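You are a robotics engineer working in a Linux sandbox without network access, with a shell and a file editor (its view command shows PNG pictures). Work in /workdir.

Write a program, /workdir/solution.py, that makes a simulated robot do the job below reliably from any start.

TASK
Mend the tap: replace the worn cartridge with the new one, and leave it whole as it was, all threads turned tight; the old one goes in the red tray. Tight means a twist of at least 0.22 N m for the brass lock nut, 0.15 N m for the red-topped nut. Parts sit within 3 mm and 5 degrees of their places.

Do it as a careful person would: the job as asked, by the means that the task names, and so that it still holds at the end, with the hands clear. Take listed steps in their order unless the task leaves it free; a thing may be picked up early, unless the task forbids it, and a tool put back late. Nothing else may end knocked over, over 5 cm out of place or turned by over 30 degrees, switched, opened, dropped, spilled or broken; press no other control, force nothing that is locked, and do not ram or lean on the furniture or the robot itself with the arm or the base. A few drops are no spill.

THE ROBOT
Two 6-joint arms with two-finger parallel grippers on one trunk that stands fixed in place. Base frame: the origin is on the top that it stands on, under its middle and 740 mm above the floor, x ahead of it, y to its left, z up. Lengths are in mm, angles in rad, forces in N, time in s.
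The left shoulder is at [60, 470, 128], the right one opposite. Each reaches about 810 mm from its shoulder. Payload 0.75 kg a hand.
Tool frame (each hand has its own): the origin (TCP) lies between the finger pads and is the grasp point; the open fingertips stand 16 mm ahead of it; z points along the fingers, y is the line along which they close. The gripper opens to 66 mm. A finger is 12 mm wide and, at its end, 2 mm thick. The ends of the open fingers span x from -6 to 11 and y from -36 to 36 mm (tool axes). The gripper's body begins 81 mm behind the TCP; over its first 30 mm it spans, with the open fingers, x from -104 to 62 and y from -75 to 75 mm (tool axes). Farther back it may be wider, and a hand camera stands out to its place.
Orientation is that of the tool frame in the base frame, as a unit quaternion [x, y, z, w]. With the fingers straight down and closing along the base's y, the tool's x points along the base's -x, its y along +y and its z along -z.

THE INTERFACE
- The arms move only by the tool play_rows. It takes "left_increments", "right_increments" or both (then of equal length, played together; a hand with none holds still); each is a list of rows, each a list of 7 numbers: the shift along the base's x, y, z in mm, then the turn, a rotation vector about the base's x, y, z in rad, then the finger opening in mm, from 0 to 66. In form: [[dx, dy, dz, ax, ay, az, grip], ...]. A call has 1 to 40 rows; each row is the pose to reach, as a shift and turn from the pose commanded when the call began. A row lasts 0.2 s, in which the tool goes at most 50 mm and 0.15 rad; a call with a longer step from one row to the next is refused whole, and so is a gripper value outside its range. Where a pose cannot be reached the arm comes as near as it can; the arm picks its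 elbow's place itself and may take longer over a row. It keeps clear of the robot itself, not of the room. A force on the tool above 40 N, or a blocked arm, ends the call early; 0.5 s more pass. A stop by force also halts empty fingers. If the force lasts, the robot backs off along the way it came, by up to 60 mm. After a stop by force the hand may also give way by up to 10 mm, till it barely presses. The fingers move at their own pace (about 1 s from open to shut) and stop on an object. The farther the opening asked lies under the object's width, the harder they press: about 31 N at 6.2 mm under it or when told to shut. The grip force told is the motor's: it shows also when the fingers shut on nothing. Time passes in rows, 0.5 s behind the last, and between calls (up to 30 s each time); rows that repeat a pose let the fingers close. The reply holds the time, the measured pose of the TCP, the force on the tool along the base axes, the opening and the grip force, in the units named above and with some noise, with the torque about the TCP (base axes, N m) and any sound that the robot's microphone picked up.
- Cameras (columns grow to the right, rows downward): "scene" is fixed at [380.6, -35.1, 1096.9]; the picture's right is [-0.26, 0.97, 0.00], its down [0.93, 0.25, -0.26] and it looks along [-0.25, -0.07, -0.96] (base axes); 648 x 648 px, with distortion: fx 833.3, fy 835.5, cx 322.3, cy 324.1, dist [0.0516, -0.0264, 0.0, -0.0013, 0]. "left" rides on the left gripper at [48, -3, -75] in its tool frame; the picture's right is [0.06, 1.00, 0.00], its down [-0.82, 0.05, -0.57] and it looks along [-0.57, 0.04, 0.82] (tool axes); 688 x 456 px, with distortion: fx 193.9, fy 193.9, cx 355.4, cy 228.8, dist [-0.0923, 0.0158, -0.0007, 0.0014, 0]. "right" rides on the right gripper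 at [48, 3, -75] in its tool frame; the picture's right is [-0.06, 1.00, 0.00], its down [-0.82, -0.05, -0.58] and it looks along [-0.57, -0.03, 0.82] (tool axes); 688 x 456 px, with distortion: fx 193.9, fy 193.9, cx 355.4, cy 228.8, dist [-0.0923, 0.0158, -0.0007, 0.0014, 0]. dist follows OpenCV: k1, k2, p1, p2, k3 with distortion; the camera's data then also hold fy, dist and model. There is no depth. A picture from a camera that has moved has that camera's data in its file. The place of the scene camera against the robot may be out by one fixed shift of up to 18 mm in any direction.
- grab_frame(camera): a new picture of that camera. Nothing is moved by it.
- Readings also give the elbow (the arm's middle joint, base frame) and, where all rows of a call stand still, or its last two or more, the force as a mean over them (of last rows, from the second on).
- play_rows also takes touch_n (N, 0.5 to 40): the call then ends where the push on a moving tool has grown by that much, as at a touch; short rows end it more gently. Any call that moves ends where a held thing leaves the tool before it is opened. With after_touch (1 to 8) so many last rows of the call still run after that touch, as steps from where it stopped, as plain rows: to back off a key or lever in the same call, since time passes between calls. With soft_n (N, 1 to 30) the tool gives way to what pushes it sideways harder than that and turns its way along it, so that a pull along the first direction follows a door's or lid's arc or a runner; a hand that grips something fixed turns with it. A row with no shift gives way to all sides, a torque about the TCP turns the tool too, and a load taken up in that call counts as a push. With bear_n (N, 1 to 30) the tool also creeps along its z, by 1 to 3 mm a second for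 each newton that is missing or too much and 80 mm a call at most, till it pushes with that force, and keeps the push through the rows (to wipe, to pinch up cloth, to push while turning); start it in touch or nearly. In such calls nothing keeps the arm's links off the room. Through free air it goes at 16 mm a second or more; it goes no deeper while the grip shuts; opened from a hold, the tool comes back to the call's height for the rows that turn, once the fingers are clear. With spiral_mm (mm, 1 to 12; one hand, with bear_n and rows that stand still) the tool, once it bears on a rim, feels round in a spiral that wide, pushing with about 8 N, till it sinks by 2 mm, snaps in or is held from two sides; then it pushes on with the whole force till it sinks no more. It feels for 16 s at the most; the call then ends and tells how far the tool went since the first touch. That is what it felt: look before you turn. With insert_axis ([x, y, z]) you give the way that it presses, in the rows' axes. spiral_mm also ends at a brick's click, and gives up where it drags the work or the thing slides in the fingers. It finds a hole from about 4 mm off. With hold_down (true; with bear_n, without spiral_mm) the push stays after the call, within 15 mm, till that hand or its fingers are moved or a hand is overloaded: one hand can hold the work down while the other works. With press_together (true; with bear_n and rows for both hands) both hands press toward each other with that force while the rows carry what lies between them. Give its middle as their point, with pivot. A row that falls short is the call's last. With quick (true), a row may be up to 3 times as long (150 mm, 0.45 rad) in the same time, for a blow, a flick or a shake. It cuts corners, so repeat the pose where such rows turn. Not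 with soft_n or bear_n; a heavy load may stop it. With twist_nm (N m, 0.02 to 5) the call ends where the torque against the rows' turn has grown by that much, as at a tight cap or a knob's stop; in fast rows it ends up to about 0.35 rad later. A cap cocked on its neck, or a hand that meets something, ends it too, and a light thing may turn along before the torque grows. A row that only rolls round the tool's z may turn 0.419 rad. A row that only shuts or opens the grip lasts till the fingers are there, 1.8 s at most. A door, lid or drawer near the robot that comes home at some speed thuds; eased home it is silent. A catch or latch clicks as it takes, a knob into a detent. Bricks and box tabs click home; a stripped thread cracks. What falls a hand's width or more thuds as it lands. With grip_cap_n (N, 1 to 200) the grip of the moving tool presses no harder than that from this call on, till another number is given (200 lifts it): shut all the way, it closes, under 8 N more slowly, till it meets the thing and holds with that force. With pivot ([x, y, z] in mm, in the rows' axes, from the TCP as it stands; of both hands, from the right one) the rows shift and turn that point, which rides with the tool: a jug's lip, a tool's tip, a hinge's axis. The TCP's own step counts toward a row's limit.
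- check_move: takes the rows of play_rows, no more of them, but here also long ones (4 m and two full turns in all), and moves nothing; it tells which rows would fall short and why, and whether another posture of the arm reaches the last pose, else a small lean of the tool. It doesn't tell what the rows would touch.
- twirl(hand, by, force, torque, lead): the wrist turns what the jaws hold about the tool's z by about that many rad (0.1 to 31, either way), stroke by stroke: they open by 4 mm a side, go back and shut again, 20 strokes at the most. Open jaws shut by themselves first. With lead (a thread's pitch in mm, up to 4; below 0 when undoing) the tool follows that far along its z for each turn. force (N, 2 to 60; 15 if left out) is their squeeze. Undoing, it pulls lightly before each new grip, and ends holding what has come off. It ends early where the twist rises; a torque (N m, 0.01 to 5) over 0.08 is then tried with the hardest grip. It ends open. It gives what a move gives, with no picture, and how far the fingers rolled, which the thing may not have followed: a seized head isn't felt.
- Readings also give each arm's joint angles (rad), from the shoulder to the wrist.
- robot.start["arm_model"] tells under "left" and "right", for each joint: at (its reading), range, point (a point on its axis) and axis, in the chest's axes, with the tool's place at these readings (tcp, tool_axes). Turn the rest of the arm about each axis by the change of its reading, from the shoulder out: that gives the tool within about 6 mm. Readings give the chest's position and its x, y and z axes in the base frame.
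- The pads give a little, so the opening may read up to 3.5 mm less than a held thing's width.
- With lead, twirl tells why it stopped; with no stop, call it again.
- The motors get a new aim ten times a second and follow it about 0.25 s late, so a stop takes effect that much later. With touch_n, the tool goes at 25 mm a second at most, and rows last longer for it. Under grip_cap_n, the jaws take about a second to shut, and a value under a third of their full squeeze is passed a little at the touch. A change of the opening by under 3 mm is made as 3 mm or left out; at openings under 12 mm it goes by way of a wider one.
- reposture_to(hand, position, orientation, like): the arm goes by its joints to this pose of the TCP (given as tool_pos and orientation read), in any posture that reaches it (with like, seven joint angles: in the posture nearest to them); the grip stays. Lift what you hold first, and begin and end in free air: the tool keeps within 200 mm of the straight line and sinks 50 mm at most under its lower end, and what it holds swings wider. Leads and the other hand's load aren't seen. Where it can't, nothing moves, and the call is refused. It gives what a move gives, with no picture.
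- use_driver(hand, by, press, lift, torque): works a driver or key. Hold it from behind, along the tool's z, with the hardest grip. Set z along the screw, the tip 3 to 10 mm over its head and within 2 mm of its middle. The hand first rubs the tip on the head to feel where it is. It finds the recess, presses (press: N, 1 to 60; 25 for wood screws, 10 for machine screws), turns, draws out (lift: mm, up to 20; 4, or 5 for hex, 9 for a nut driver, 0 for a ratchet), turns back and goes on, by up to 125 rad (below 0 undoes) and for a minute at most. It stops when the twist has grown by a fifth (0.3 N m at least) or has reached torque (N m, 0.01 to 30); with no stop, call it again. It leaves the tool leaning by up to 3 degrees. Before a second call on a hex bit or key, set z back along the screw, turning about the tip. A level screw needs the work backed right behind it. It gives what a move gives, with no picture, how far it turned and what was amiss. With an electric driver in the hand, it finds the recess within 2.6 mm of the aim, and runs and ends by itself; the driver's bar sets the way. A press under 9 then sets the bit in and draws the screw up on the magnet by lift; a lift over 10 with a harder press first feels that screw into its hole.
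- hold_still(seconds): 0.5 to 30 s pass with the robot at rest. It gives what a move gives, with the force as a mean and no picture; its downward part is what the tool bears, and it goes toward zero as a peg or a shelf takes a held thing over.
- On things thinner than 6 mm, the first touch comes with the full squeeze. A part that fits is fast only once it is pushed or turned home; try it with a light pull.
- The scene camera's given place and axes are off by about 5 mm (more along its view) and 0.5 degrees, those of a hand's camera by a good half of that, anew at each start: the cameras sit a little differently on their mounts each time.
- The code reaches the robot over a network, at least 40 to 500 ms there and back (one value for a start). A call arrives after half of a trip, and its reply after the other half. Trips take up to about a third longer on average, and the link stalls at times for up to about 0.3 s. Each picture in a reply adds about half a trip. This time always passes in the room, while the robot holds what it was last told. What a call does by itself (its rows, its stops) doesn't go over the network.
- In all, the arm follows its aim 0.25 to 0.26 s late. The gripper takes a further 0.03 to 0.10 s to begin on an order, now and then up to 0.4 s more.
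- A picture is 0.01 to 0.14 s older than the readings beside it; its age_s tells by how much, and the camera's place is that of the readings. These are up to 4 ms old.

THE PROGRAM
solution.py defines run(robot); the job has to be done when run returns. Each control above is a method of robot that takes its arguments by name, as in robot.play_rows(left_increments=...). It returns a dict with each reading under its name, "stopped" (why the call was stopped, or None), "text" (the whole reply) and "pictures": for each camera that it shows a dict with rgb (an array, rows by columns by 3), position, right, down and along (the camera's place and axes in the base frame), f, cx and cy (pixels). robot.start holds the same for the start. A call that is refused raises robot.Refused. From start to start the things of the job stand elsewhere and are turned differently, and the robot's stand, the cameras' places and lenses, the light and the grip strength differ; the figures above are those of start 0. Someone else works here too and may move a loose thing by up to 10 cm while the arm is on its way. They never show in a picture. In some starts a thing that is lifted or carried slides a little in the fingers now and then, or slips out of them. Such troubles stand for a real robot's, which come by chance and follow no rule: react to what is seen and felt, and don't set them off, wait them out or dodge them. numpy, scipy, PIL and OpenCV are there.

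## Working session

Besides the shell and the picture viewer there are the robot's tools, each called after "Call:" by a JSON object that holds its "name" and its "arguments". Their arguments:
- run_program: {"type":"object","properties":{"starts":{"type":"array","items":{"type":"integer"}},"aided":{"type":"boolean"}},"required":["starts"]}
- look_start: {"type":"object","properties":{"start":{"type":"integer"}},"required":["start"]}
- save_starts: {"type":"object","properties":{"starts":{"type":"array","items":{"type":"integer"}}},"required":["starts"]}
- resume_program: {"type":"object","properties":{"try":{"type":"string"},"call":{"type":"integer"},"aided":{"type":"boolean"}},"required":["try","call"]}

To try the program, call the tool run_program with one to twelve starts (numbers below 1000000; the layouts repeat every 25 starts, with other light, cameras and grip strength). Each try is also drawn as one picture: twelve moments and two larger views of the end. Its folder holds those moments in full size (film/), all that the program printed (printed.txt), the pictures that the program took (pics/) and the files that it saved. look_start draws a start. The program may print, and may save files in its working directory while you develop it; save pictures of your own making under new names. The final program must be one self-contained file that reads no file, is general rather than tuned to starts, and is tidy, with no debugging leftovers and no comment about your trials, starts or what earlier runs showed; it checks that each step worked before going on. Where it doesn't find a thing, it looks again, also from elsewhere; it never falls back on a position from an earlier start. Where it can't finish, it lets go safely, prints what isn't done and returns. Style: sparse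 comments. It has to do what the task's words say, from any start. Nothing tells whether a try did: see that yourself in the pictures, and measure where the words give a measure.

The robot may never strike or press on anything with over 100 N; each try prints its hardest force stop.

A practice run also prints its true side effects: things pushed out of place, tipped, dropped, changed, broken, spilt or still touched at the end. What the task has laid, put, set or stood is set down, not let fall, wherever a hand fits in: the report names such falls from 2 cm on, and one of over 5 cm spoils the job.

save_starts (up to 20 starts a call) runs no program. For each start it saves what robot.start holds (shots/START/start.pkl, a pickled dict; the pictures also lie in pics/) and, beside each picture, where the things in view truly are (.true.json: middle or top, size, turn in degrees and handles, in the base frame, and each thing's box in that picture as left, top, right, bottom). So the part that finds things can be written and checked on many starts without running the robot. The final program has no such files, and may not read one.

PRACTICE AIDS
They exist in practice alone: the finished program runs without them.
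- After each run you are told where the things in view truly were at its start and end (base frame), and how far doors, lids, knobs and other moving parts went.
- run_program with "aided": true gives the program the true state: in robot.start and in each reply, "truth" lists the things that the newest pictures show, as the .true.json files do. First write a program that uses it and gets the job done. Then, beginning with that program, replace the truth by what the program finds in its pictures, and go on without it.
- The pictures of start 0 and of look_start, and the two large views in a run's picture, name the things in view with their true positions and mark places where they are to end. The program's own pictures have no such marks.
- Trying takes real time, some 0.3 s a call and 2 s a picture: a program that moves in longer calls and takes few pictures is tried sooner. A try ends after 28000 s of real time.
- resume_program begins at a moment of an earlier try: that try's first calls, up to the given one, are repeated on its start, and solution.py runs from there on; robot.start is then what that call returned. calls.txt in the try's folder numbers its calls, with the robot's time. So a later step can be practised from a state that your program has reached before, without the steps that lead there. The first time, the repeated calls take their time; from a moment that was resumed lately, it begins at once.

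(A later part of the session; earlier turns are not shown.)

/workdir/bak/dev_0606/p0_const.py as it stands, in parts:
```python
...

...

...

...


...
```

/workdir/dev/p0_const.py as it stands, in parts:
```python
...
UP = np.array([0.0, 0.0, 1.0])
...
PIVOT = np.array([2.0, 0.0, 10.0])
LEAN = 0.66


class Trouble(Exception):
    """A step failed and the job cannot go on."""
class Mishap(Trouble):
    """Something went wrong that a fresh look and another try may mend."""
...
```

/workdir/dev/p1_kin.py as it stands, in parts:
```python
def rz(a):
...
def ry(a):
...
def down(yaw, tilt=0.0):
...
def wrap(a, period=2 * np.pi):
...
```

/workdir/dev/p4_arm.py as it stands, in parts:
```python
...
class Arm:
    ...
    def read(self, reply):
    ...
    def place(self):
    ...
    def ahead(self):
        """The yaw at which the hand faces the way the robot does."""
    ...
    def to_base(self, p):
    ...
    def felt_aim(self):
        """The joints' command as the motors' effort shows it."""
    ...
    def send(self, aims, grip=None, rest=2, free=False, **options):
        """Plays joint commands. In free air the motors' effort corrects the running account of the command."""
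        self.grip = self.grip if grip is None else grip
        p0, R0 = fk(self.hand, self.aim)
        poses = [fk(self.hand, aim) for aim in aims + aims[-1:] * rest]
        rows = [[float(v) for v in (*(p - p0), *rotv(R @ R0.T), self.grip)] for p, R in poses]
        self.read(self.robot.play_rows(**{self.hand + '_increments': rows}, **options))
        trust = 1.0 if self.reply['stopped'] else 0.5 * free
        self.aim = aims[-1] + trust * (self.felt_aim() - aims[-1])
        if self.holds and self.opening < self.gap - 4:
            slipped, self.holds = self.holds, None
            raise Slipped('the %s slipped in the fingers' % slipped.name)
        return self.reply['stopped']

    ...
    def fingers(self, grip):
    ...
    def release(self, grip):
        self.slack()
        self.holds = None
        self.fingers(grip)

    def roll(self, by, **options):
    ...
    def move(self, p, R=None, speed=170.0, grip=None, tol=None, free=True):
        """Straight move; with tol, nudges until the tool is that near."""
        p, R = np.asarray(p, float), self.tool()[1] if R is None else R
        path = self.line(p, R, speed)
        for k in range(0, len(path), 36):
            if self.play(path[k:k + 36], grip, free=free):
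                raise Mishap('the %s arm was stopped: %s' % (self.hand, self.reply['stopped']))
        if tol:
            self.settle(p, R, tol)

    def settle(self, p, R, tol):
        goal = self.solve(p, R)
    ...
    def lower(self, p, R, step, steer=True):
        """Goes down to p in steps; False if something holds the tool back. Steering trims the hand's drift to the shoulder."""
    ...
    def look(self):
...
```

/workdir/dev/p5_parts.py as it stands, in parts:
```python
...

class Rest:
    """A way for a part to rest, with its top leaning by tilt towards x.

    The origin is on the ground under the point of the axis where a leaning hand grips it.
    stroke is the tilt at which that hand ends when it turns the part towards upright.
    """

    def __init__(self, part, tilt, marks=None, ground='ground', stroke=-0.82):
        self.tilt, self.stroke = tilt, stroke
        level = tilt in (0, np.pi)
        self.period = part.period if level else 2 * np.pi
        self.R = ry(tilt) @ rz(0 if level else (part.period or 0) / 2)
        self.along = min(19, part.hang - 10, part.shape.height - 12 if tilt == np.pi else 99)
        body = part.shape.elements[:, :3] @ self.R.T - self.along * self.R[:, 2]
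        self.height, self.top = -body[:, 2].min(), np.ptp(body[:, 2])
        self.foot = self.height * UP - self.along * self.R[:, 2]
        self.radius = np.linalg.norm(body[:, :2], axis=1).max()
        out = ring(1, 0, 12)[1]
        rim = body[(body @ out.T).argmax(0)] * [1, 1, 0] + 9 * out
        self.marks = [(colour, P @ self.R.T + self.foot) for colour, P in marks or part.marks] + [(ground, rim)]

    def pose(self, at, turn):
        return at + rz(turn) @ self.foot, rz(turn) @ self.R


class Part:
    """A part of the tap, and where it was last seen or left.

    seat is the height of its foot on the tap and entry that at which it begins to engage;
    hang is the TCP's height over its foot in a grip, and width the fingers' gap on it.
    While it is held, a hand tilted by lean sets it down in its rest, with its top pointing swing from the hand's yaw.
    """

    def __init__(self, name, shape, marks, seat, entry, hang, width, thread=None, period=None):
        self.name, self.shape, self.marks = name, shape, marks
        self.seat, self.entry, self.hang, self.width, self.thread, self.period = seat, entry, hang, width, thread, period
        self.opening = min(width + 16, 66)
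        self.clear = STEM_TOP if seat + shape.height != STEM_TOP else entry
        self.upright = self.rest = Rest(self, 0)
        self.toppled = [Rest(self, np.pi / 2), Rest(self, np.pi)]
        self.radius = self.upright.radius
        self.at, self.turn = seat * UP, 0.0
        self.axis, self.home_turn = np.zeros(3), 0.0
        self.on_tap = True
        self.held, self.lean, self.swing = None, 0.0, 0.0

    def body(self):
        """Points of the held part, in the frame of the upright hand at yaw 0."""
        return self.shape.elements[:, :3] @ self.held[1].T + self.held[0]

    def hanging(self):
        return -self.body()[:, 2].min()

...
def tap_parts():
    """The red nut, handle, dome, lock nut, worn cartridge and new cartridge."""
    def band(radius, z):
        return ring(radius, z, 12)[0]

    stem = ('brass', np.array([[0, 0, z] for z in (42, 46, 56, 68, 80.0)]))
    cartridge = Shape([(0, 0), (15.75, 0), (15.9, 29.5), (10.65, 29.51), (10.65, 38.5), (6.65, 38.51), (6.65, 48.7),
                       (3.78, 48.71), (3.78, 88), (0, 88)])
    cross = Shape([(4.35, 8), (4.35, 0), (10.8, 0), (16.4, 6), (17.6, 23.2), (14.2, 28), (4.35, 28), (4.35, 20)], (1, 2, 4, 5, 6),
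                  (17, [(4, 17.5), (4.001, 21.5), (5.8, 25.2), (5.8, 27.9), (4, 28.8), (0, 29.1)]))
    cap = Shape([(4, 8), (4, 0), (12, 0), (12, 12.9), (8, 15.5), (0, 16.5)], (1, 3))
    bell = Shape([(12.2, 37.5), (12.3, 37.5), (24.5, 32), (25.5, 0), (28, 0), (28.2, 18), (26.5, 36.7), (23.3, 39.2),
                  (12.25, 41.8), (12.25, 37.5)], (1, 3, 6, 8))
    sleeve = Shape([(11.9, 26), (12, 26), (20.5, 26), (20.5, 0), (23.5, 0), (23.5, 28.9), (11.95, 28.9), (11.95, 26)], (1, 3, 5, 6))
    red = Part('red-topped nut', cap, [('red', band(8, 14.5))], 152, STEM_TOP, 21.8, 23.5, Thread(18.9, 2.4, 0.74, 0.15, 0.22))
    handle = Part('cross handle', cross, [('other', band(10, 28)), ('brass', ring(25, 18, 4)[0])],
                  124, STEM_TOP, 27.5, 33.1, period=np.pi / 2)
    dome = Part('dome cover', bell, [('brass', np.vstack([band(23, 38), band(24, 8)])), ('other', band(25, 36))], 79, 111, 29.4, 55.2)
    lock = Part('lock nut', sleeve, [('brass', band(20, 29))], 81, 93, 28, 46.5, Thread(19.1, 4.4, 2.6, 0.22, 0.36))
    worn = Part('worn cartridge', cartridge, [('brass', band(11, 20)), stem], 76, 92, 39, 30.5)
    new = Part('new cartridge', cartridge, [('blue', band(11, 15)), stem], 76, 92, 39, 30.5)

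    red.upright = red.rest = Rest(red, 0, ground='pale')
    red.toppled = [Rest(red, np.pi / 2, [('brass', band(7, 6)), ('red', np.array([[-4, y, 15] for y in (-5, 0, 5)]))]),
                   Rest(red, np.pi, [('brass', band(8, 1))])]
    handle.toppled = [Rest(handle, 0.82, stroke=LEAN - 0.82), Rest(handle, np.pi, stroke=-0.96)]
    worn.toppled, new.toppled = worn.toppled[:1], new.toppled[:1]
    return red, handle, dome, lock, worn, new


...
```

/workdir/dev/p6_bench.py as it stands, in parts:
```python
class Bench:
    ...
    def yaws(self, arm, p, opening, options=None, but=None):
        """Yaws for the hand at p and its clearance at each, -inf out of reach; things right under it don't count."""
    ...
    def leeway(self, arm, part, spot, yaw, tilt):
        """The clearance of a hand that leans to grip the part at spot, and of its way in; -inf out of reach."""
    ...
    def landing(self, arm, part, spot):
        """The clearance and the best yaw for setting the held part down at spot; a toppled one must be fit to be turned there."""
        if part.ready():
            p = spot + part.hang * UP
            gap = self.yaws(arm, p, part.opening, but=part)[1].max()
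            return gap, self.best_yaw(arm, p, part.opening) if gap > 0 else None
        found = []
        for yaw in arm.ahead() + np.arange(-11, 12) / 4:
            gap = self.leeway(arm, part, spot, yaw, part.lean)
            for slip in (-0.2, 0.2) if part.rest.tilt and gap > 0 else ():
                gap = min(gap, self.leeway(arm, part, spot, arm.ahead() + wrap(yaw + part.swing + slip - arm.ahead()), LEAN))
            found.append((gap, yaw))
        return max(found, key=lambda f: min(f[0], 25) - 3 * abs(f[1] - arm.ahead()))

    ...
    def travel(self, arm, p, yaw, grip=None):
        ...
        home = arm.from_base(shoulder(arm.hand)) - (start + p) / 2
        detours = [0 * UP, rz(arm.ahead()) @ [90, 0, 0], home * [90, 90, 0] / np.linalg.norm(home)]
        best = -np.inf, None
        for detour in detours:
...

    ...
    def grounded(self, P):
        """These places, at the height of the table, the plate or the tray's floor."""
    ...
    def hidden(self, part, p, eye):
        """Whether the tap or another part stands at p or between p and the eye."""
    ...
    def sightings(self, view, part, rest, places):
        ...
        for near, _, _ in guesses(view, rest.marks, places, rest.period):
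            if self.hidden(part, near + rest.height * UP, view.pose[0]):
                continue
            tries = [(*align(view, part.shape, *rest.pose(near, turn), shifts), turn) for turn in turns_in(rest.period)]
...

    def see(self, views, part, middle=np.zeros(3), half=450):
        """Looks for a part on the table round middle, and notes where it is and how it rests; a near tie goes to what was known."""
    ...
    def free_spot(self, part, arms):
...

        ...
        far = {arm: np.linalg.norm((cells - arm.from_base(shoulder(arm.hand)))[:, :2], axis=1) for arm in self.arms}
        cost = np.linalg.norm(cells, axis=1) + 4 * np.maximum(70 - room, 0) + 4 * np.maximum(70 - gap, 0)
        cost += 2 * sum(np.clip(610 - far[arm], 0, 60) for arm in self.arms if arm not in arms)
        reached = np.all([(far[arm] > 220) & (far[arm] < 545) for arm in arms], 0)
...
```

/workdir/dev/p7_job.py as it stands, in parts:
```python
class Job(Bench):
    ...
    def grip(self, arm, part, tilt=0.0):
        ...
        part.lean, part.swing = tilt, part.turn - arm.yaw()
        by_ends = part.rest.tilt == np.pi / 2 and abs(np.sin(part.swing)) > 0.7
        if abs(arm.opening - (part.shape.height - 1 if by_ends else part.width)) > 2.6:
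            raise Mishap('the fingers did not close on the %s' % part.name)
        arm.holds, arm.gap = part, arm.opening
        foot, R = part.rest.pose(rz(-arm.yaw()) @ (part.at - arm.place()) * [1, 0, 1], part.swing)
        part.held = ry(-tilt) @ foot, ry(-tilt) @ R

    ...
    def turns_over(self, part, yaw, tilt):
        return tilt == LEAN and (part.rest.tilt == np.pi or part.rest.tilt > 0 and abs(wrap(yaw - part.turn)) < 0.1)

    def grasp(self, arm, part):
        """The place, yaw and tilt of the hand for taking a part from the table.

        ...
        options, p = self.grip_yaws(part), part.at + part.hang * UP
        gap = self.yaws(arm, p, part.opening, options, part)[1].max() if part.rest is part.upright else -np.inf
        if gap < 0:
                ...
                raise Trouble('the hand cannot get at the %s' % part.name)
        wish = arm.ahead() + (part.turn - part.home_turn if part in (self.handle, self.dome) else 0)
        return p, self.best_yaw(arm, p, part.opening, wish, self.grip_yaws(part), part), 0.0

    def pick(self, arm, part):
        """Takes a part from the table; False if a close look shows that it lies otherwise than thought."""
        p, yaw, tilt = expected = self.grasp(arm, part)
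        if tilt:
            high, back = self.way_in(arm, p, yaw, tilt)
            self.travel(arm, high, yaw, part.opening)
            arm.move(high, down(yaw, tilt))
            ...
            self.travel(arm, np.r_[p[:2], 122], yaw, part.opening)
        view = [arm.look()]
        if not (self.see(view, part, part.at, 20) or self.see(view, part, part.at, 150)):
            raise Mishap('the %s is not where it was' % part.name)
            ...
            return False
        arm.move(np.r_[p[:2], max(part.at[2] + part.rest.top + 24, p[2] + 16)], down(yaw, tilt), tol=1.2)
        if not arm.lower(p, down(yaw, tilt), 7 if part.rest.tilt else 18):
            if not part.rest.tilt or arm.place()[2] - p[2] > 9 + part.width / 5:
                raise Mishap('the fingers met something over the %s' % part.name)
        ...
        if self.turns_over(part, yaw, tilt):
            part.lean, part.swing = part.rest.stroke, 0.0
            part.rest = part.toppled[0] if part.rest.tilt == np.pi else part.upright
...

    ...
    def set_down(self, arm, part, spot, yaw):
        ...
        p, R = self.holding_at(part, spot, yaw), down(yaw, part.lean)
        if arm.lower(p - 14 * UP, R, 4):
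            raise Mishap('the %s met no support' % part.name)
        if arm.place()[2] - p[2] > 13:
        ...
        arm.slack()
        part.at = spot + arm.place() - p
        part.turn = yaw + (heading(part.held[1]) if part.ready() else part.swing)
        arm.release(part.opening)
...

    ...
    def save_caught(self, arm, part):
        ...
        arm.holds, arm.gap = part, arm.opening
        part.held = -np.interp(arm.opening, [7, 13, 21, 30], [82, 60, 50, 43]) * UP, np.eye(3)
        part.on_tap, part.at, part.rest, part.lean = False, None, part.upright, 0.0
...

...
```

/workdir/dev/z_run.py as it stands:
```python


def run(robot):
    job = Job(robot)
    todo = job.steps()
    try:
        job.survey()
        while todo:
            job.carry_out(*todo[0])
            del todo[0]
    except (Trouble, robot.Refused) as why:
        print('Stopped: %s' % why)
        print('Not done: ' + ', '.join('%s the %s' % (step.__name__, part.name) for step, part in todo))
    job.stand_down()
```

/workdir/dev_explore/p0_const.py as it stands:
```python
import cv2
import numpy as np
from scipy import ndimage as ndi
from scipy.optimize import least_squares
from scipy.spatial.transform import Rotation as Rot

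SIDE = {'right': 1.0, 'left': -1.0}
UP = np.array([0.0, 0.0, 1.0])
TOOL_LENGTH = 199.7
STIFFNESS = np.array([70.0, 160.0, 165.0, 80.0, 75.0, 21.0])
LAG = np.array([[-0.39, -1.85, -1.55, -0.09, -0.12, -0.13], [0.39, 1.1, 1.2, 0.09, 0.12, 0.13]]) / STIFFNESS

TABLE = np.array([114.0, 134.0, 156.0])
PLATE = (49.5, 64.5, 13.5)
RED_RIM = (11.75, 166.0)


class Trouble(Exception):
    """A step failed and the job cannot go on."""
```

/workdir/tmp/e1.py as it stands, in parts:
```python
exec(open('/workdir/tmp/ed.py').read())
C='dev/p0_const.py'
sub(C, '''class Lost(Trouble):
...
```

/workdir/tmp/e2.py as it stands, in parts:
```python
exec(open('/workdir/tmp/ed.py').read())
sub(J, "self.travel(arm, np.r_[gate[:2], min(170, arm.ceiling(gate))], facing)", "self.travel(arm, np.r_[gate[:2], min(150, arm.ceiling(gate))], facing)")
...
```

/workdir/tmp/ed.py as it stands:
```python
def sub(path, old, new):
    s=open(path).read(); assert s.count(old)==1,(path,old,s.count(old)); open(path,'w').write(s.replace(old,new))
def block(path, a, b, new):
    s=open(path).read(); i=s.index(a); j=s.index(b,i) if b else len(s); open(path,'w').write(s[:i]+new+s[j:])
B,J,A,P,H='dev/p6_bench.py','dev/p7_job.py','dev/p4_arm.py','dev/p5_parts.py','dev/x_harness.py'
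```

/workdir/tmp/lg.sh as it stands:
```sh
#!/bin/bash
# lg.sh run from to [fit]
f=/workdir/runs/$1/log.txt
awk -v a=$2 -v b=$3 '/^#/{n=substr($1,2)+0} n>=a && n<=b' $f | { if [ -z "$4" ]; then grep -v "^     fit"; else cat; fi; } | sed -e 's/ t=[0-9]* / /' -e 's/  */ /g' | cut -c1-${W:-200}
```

View /workdir/tmp/a.png

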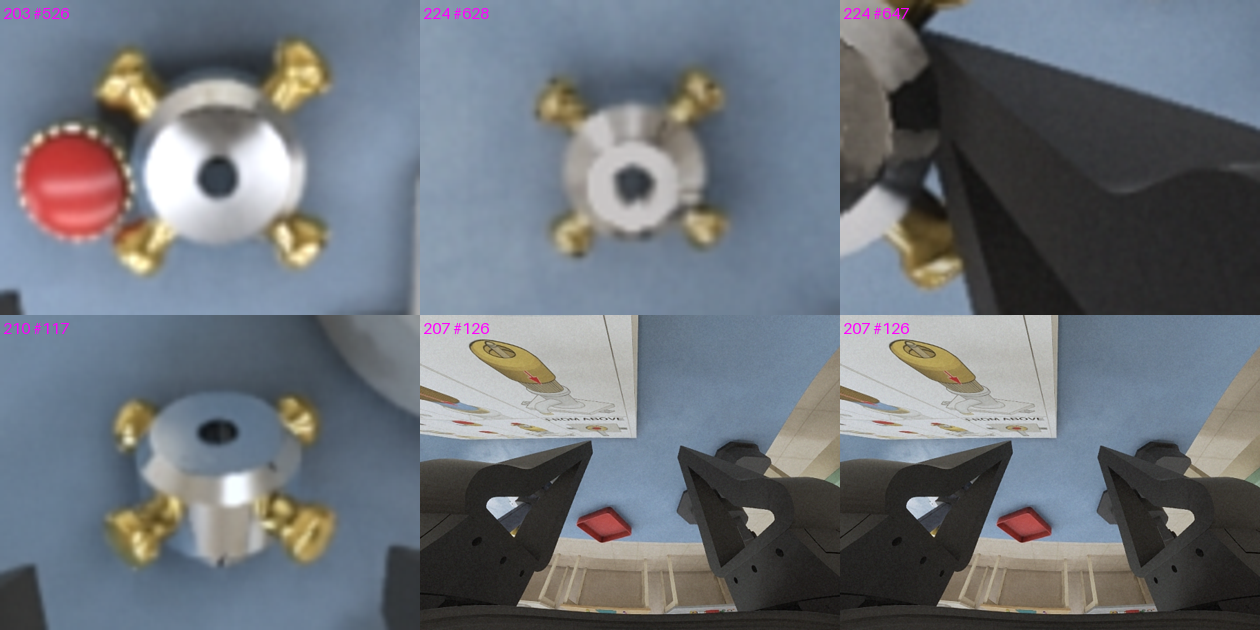

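```bash
cd /workdir && F='s/ F=\[[^]]* \([-0-9.]*\) *\]/ Fz=\1/; s/ Mz=.*dev=\[[^]]*\]//; s/ gf=[0-9]*//; s/ LOOK.*/ LOOK/'; echo 224; W=230 tmp/lg.sh 037_start224 641 668 | sed "$F" | grep -v "travel" | cut -c1-130;  echo 220; W=230 tmp/lg.sh 037_start220 117 271 | sed "$F" | grep  "see \|grip<\|fingers<release<set" | cut -c1-130; echo 219;  W=230 tmp/lg.sh 037_start219 245 544 | sed "$F" | grep  "grip<" | cut -c1-130 | head; echo 210;  W=230 tmp/lg.sh 037_start210 466 560 | sed "$F" | grep  "grip<\|see " | cut -c1-130 | head
```

```text
224
#641 r fingers<grip<pick p=[ 109.7 -108. 20. ] tilt=[-34.7 -5.5] yaw=0.16 open=33.4 Fz=6.7 
#642 r move<rise<pick p=[ 153.3 -101.6 74.2] tilt=[-34.8 -5.5] yaw=0.16 open=33.4 Fz=-2.3 
#643 r move<rise<pick p=[ 154.6 -101.5 192.6] tilt=[-34.8 -5.5] yaw=0.16 open=33.4 Fz=-5.8 
#644 r move<rise<pick p=[ 152.4 -102.9 193. ] tilt=[-0.4 -0.2] yaw=0.16 open=33.4 Fz=0.9 
#647 LOOK
#650 r move<approach<set_aside p=[-128.4 -132.1 188.1] tilt=[ 45.1 -11.8] yaw=-0.26 open=33.4 Fz=-1.6 
#651 r move<approach<set_aside p=[-124.7 -132.8 84.8] tilt=[ 45.3 -12.1] yaw=-0.26 open=33.4 Fz=2.6 
#652 r move<approach<set_aside p=[ -70.9 -147.2 44.3] tilt=[ 45.3 -12.3] yaw=-0.26 open=33.4 Fz=2.6 
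#653 r lower<set_down<set_aside p=[ -69.4 -148. 39.1] tilt=[ 45.4 -12.4] yaw=-0.26 open=33.4 Fz=3.4 
#654 r lower<set_down<set_aside p=[ -69.4 -148.1 35.5] tilt=[ 45.4 -12.3] yaw=-0.26 open=33.4 Fz= 
#655 r lower<set_down<set_aside p=[ -69.4 -147.9 32. ] tilt=[ 45.5 -12.2] yaw=-0.26 open=33.4 Fz=1.7 
#656 r lower<set_down<set_aside p=[ -68.7 -147.7 30.8] tilt=[ 45.6 -12. ] yaw=-0.26 open=33.4 Fz=7.5 
#657 r lower<set_down<set_aside p=[ -68.4 -147.6 30.5] tilt=[ 46. -12.4] yaw=-0.26 open=33.4 Fz=20.6 
#658 r slack<set_down<set_aside p=[ -68.2 -147.4 30.6] tilt=[ 46. -12.4] yaw=-0.26 open=33.4 Fz=0.3 
#659 r slack<release<set_down p=[ -68.2 -147.4 30.6] tilt=[ 46. -12.4] yaw=-0.26 open=33.4 Fz=-2.1 
#660 r fingers<release<set_down p=[ -68.3 -147.2 30.5] tilt=[ 46.1 -12.3] yaw=-0.26 open=49.4 Fz=-1.5 
#661 r move<rise<set_down p=[-125.7 -132.7 69.2] tilt=[ 46.1 -12.2] yaw=-0.26 open=49.4 Fz=1.5 
#662 r move<rise<set_down p=[-124.6 -133.5 196.8] tilt=[ 46. -12.1] yaw=-0.26 open=49.4 Fz=-5.2 
#663 r move<rise<set_down p=[-124.1 -132.9 196.1] tilt=[0.5 0.3] yaw=-0.25 open=49.4 Fz=2.6 
#664 LOOK
 see cross handle 0.70 [ -40.2 -154.7 -0. ] tilt 3.14 turn 0.51
#667 r move<pick<fetch p=[ 9.1 -168.9 189.2] tilt=[-33.7 9.3] yaw=-0.27 open=49.4 Fz=2.2 
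#668 r move<pick<fetch p=[ 6.9 -168.3 74. ] tilt=[-33.8 9.3] yaw=-0.27 open=49.4 Fz=3.8 
220
 see cross handle 0.83 [ 97.9 154.9 0. ] tilt 3.14 turn -0.61
 see cross handle 0.81 [ 98.5 154.2 0.1] tilt 3.14 turn -0.62
 see cross handle 0.70 [ 97.1 153.9 0.1] tilt 3.14 turn -0.61
 see cross handle 0.79 [ 98.6 153.9 0. ] tilt 3.14 turn -0.61
#147 l fingers<grip<pick p=[ 98.3 152.5 20.4] tilt=[0. 0.1] yaw=-1.40 open=33.2 Fz=3.8 
#161 l fingers<release<set_down p=[121.5 106.6 20.5] tilt=[-0.3 0.2] yaw=-0.74 open=49.2 Fz= 
 see cross handle 0.75 [120.5 107.7 0. ] tilt 3.14 turn 0.06
 see cross handle 0.65 [120.4 106.4 0.1] tilt 3.14 turn 0.05
#175 l fingers<grip<pick p=[124.9 111.7 19.3] tilt=[-23.8 -26.5] yaw=0.84 open=34.2 Fz=6.1 
#193 l fingers<release<set_down p=[-172.8 161.2 28.2] tilt=[-43.6 -19. ] yaw=-2.73 open=49.4 Fz=0.1 
 see cross handle 0.64 [-194.8 154.3 -0. ] tilt 3.14 turn -1.97
 see cross handle 0.42
 see cross handle 0.42
 see cross handle 0.62 [-267.6 210.5 0. ] tilt 3.14 turn -1.98
 see cross handle 0.79 [-267.3 208.8 0.1] tilt 3.14 turn -1.98
#225 l fingers<grip<pick p=[-260.5 211.5 19.2] tilt=[-32.7 -13.1] yaw=0.38 open=34.2 Fz=5.8 
#245 l fingers<release<set_down p=[-174.2 161.2 29.5] tilt=[-44.2 -18.4] yaw=-2.76 open=49.4 Fz=1.5 
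 see cross handle 0.64 [-203.8 148. 0. ] tilt 3.14 turn -3.38
 see cross handle 0.71 [-202.2 148.3 0.1] tilt 3.14 turn 2.92
#261 l fingers<grip<pick p=[-200. 150.2 21.5] tilt=[0. 0.2] yaw=0.57 open=33.2 Fz=3.5 
 see cross handle 0.81 [-220.4 189. -0. ] tilt 0.00 turn 2.22
219
#263 l fingers<grip<pick p=[102.9 86. 38.2] tilt=[-28.3 -22.8] yaw=0.65 open=27.4 Fz=2.3 
#306 l fingers<grip<pick p=[105.4 83.8 38.6] tilt=[-28.5 -22.1] yaw=0.63 open=26.9 Fz=1.1 
#430 l fingers<grip<pick p=[108.5 81.9 38.2] tilt=[-28.2 -22.4] yaw=0.65 open=27.4 Fz=1.2 
#452 l fingers<grip<pick p=[108.3 78.6 39.1] tilt=[-28.3 -22.7] yaw=0.66 open=26.5 Fz=1.3 
#476 l fingers<grip<pick p=[109. 76.2 38.4] tilt=[-27.9 -23.3] yaw=0.68 open=27.0 Fz=1.9 
#498 l fingers<grip<pick p=[111.4 74.8 38.7] tilt=[-27. -23.9] yaw=0.69 open=26.9 Fz=3.2 
#521 l fingers<grip<pick p=[111.8 73.5 37.5] tilt=[-26.9 -24.1] yaw=0.71 open=27.8 Fz= 
#543 l fingers<grip<pick p=[112.9 71.9 36.9] tilt=[-26.7 -24.3] yaw=0.72 open=28.3 Fz=2.5 
210
 see worn cartridge 0.87 [-22.7 162.3 -0. ] tilt 1.57 turn 2.14
 see worn cartridge 0.75 [-22.5 162.6 -0. ] tilt 1.57 turn 2.14
 see worn cartridge 0.82 [-22.4 161.9 -0. ] tilt 1.57 turn 2.14
 see worn cartridge 0.42
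 see worn cartridge 0.42
 see worn cartridge 0.85 [-22.6 162.2 -0. ] tilt 1.57 turn 2.14
 see worn cartridge 0.80 [-22.5 162.7 -0. ] tilt 1.57 turn 2.14
 see worn cartridge 0.86 [-22.6 162.3 -0. ] tilt 1.57 turn 2.14
 see worn cartridge 0.79 [-22.4 162.2 -0. ] tilt 1.57 turn 2.14
 see worn cartridge 0.83 [-22.5 162.7 -0. ] tilt 1.57 turn 2.14
```

```bash
cd /workdir && cp -r dev bak/dev_0730 && python3 - <<'E'
exec(open('/workdir/tmp/ed.py').read())
block(P,'class Rest:','        body = part.shape','''class Rest:
    """A way for a part to rest, with its top leaning by tilt towards x.

    The origin is on the ground under the point, along up the axis, where a leaning hand grips it; widths bound that grip.
    To turn the part towards upright, the hand goes from the first tilt of stroke to the second.
    """

    def __init__(self, part, tilt, marks=None, ground='ground', along=None, widths=None, stroke=(0.66, -0.82)):
        self.tilt, self.stroke = tilt, stroke
        level = tilt in (0, np.pi)
        self.period = part.period if level else 2 * np.pi
        self.R = ry(tilt) @ rz(0 if level else (part.period or 0) / 2)
        self.along = along or min(19, part.hang - 10, part.shape.height - 12 if tilt == np.pi else 99)
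        self.widths = widths or ((part.shape.height - 1 if tilt == np.pi / 2 else part.width) - 2.6, part.width + 2.6)
''')
sub(P,'''        self.opening = min(width + 16, 66)
''','')
sub(P,'''        self.held, self.lean, self.swing = None, 0.0, 0.0

''','''        self.held, self.lean, self.swing = None, 0.0, 0.0
        self.missed = []

    @property
    def opening(self):
        return min(self.rest.widths[1] + 13.4, 66)

''')
sub(P,'''    While it is held, a hand tilted by lean sets it down in its rest, with its top pointing swing from the hand's yaw.
''','''    While it is held, a hand tilted by lean sets it down in its rest, with its top pointing swing from the hand's yaw.
    missed holds the orientations in which the hand has failed to take it.
''')
sub(P,'''    handle.toppled = [Rest(handle, 0.82, stroke=LEAN - 0.82), Rest(handle, np.pi, stroke=-0.96)]
    worn.toppled, new.toppled = worn.toppled[:1], new.toppled[:1]
''','''    handle.toppled = [Rest(handle, 0.82, widths=(30, 44), stroke=(0.66, -0.16)),
                      Rest(handle, np.pi, along=9, widths=(27, 44), stroke=(1.0, -0.92))]
    for part in worn, new:
        part.toppled = [Rest(part, np.pi / 2, along=64, widths=(4.5, 14))]
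''')
sub('dev/p0_const.py','LEAN = 0.66\n','BACKDROP = -190.0\n')
sub(B,"arm.ahead() + wrap(yaw + part.swing + slip - arm.ahead()), LEAN))","arm.ahead() + wrap(yaw + part.swing + slip - arm.ahead()), part.rest.stroke[0]))")
sub(B,'''            if self.hidden(part, near + rest.height * UP, view.pose[0]):
''','''            if self.main.to_base(near)[0] < BACKDROP or self.hidden(part, near + rest.height * UP, view.pose[0]):
''')
sub(B,'''        detours = [0 * UP, rz(arm.ahead()) @ [90, 0, 0], home * [90, 90, 0] / np.linalg.norm(home)]
''','''        detours = [0 * UP, rz(arm.ahead()) @ [90, 0, 0]] + [home * [far, far, 0] / np.linalg.norm(home) for far in (90, 180)]
''')
sub(B,'''        cost = np.linalg.norm(cells, axis=1) + 4 * np.maximum(70 - room, 0) + 4 * np.maximum(70 - gap, 0)
''','''        cost = np.linalg.norm(cells, axis=1) + 4 * np.maximum(70 - room, 0) + 4 * np.maximum(70 - gap, 0) + np.maximum(cells[:, 0], 0)
''')
sub(J,'''        by_ends = part.rest.tilt == np.pi / 2 and abs(np.sin(part.swing)) > 0.7
        if abs(arm.opening - (part.shape.height - 1 if by_ends else part.width)) > 2.6:
''','''        if not part.rest.widths[0] < arm.opening < part.rest.widths[1]:
''')
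sub(J,"        arm.holds, arm.gap = part, arm.opening\n        foot, R = part.rest","        arm.holds, arm.gap, part.missed = part, arm.opening, []\n        foot, R = part.rest")
sub(J,"return tilt == LEAN and (","return tilt == part.rest.stroke[0] and (")
block(J,"        gap = self.yaws(arm, p, part.opening, options, part)[1].max() if","        wish = arm.ahead() + (part.turn",'''        plain = part.rest is part.upright and not part.missed
        gap = self.yaws(arm, p, part.opening, options, part)[1].max() if plain else -np.inf
        if gap < 0:
            options = arm.ahead() + np.arange(-11, 12) / 4 if options is None else options
            score, yaw, tilt = max((self.merit(arm, part, yaw, tilt), yaw, tilt)
                                   for yaw in options for tilt in np.arange(-2, 3) * part.rest.stroke[0] / 2)
            if score > max(gap, -40):
                return part.at + part.rest.height * UP - down(yaw, tilt) @ PIVOT, yaw, tilt
            if not plain:
                raise Trouble('the hand cannot get at the %s' % part.name)
''')
sub(J,'''    def grasp(self, arm, part):
''','''    def merit(self, arm, part, yaw, tilt):
        """A grip counts by its clearance, by turning the part over, and by being unlike those that failed."""
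        R = down(yaw, tilt)
        alike = sum((R[:, 1] @ Q[:, 1] * (R[:, 2] @ Q[:, 2])) ** 6 for Q in part.missed)
        return (min(self.leeway(arm, part, part.at, yaw, tilt), 9) + 8 * self.turns_over(part, yaw, tilt)
                - abs(yaw - arm.ahead()) - 2 * abs(tilt) - 7 * alike)

    def grasp(self, arm, part):
''')
sub(J,'''        p, yaw, tilt = expected = self.grasp(arm, part)
        if tilt:
''','''        p, yaw, tilt = expected = self.grasp(arm, part)
        missed, part.missed = part.missed, part.missed + [down(yaw, tilt)]
        if tilt:
''')
sub(J,'''        view = [arm.look()]
        if not (self.see(view''','''        view, part.missed = [arm.look()], missed
        if not (self.see(view''')
sub(J,'''        arm.move(np.r_[p[:2], max(part.at[2] + part.rest.top + 24''','''        part.missed.append(down(yaw, tilt))
        arm.move(np.r_[p[:2], max(part.at[2] + part.rest.top + 24''')
sub(J,"arm.place()[2] - p[2] > 9 + part.width / 5","arm.place()[2] - p[2] > 5 + part.rest.height / 2")
sub(J,"part.lean, part.swing = part.rest.stroke, 0.0","part.lean, part.swing = part.rest.stroke[1], 0.0")
sub(J,"        if arm.lower(p - 14 * UP, R, 4):\n","        if arm.lower(np.r_[p[:2], min(p[2] - 14, 10)], R, 4):\n")
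sub(J,"        part.at = spot + arm.place() - p\n","        part.at = self.grounded(spot + arm.place() - p)\n")
sub(J,"[7, 13, 21, 30], [82, 60, 50, 43]","[7, 13, 21, 30], [100, 62, 50, 43]")
sub(A,'''        self.read(self.robot.play_rows(**{self.hand + '_increments': rows}, **options))
        trust = 1.0 if self.reply['stopped'] else 0.5 * free
''','''        try:
            self.read(self.robot.play_rows(**{self.hand + '_increments': rows}, **options))
        except self.robot.Refused as why:
            self.aim = self.felt_aim()
            raise Mishap('a move of the %s arm was refused: %s' % (self.hand, why))
        trust = 1.0 if self.reply['stopped'] or 'out of reach' in self.reply['text'] else 0.5 * free
''')
sub(A,'''        self.holds = None
        self.fingers(grip)
''','''        self.holds = None
        self.fingers(min(max(grip, self.opening + 8), 66))
''')
sub(A,'''        if tol:
            self.settle(p, R, tol)
''','''        if np.linalg.norm(self.place() - p) > 18:
            raise Mishap('the %s arm fell short of its aim' % self.hand)
        if tol:
            self.settle(p, R, tol)
''')
E
grep -n "LEAN\|\.radius" dev/p*.py | cut -c1-170; sed -n '/def pick/,/def take_off/p' dev/p7_job.py
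```

```text
dev/p5_parts.py:27:        self.radius = np.linalg.norm(body[:, :2], axis=1).max()
dev/p5_parts.py:51:        self.radius = self.upright.radius
dev/p5_parts.py:74:        return [*self.at[:2], self.rest.radius, self.at[2] + self.rest.top]
dev/p6_bench.py:222:        shifts = lattice(0 * UP, part.radius / 2, 1.2).reshape(-1, 3)
dev/p6_bench.py:299:            fit = np.flatnonzero(reached & (np.minimum(room + 6, gap) > part.radius + margin))
    def pick(self, arm, part):
        """Takes a part from the table; False if a close look shows that it lies otherwise than thought."""
        p, yaw, tilt = expected = self.grasp(arm, part)
        missed, part.missed = part.missed, part.missed + [down(yaw, tilt)]
        if tilt:
            high, back = self.way_in(arm, p, yaw, tilt)
            self.travel(arm, high, yaw, part.opening)
            arm.move(high, down(yaw, tilt))
            arm.move(back, down(yaw, tilt), 120)
        else:
            self.travel(arm, np.r_[p[:2], 122], yaw, part.opening)
        view, part.missed = [arm.look()], missed
        if not (self.see(view, part, part.at, 20) or self.see(view, part, part.at, 150)):
            raise Mishap('the %s is not where it was' % part.name)
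        p, yaw, tilt = self.grasp(arm, part) if arm.ceiling(part.at) > 130 else (part.at, 0, np.inf)
        if np.linalg.norm((p - expected[0])[:2]) > 12 or tilt != expected[2] or tilt and abs(yaw - expected[1]) > 0.35:
            if expected[2]:
                self.rise(arm)
            return False
        part.missed.append(down(yaw, tilt))
        arm.move(np.r_[p[:2], max(part.at[2] + part.rest.top + 24, p[2] + 16)], down(yaw, tilt), tol=1.2)
        if not arm.lower(p, down(yaw, tilt), 7 if part.rest.tilt else 18):
            if not part.rest.tilt or arm.place()[2] - p[2] > 5 + part.rest.height / 2:
                raise Mishap('the fingers met something over the %s' % part.name)
            arm.slack()
        self.grip(arm, part, tilt)
        if self.turns_over(part, yaw, tilt):
            part.lean, part.swing = part.rest.stroke[1], 0.0
            part.rest = part.toppled[0] if part.rest.tilt == np.pi else part.upright
        if not part.ready():
            self.rise(arm)
        return True

    def take_off(self, arm, part):
```

```bash
cd /workdir; ls; ls dev; wc -l dev/p*.py dev/z_run.py; cat mk.sh final.sh; cat dev/p0_const.py
```

```text
bak
dev
dev_explore
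final.sh
mk.sh
pics
runs
shots
solution.py
start0
tmp
e1.py
e10.py
e11.py
e12.py
e13.py
e14.py
e15.py
e16.py
e17.py
e18.py
e2.py
e20.py
e21.py
e22.py
e23.py
e3.py
e4.py
e5.py
e6.py
e7.py
e8.py
e9.py
p0_const.py
p1_kin.py
p2_cam.py
p3_edges.py
p3b_shapes.py
p3c_search.py
p4_arm.py
p5_parts.py
p6_bench.py
p7_job.py
x_common.py
x_harness.py
z_run.py
   35 dev/p0_const.py
   73 dev/p1_kin.py
   62 dev/p2_cam.py
   69 dev/p3_edges.py
  110 dev/p3b_shapes.py
   62 dev/p3c_search.py
  260 dev/p4_arm.py
  122 dev/p5_parts.py
  303 dev/p6_bench.py
  433 dev/p7_job.py
   14 dev/z_run.py
 1543 total
#!/bin/bash
cd /workdir; cat dev/p[0-9]*.py dev/x_harness.py "${1:-dev/e20.py}" > solution.py; python3 -c "import ast;ast.parse(open('solution.py').read())"
#!/bin/bash
cd /workdir; cat dev/p[0-9]*.py dev/z_run.py | grep -v "^ *log(" > solution.py; python3 -c "import ast;ast.parse(open('solution.py').read())"; wc -l solution.py
"""Replaces the tap's cartridge: strips the tap, swaps the cartridge and builds the tap up again."""
from itertools import product

import cv2
import numpy as np
from scipy import ndimage as ndi
from scipy.optimize import least_squares
from scipy.spatial.transform import Rotation as Rot

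SIDE = {'right': 1.0, 'left': -1.0}
UP = np.array([0.0, 0.0, 1.0])
TOOL_LENGTH = 199.7
WRIST_REACH = 592.0
STIFFNESS = np.array([70.0, 160.0, 165.0, 80.0, 75.0, 21.0])
LAG = np.array([[-0.39, -1.85, -1.55, -0.09, -0.12, -0.13], [0.39, 1.1, 1.2, 0.09, 0.12, 0.13]]) / STIFFNESS

TABLE = np.array([114.0, 134.0, 156.0])
PLATE = (49.5, 64.5, 13.5)
RED_RIM = (11.75, 165.3)
STEM_TOP = 164.0
CELL = 5.0
PIVOT = np.array([2.0, 0.0, 10.0])
BACKDROP = -190.0


class Trouble(Exception):
    """A step failed and the job cannot go on."""


class Mishap(Trouble):
    """Something went wrong that a fresh look and another try may mend."""


class Slipped(Mishap):
    """A held part has left its place between the fingers."""
```

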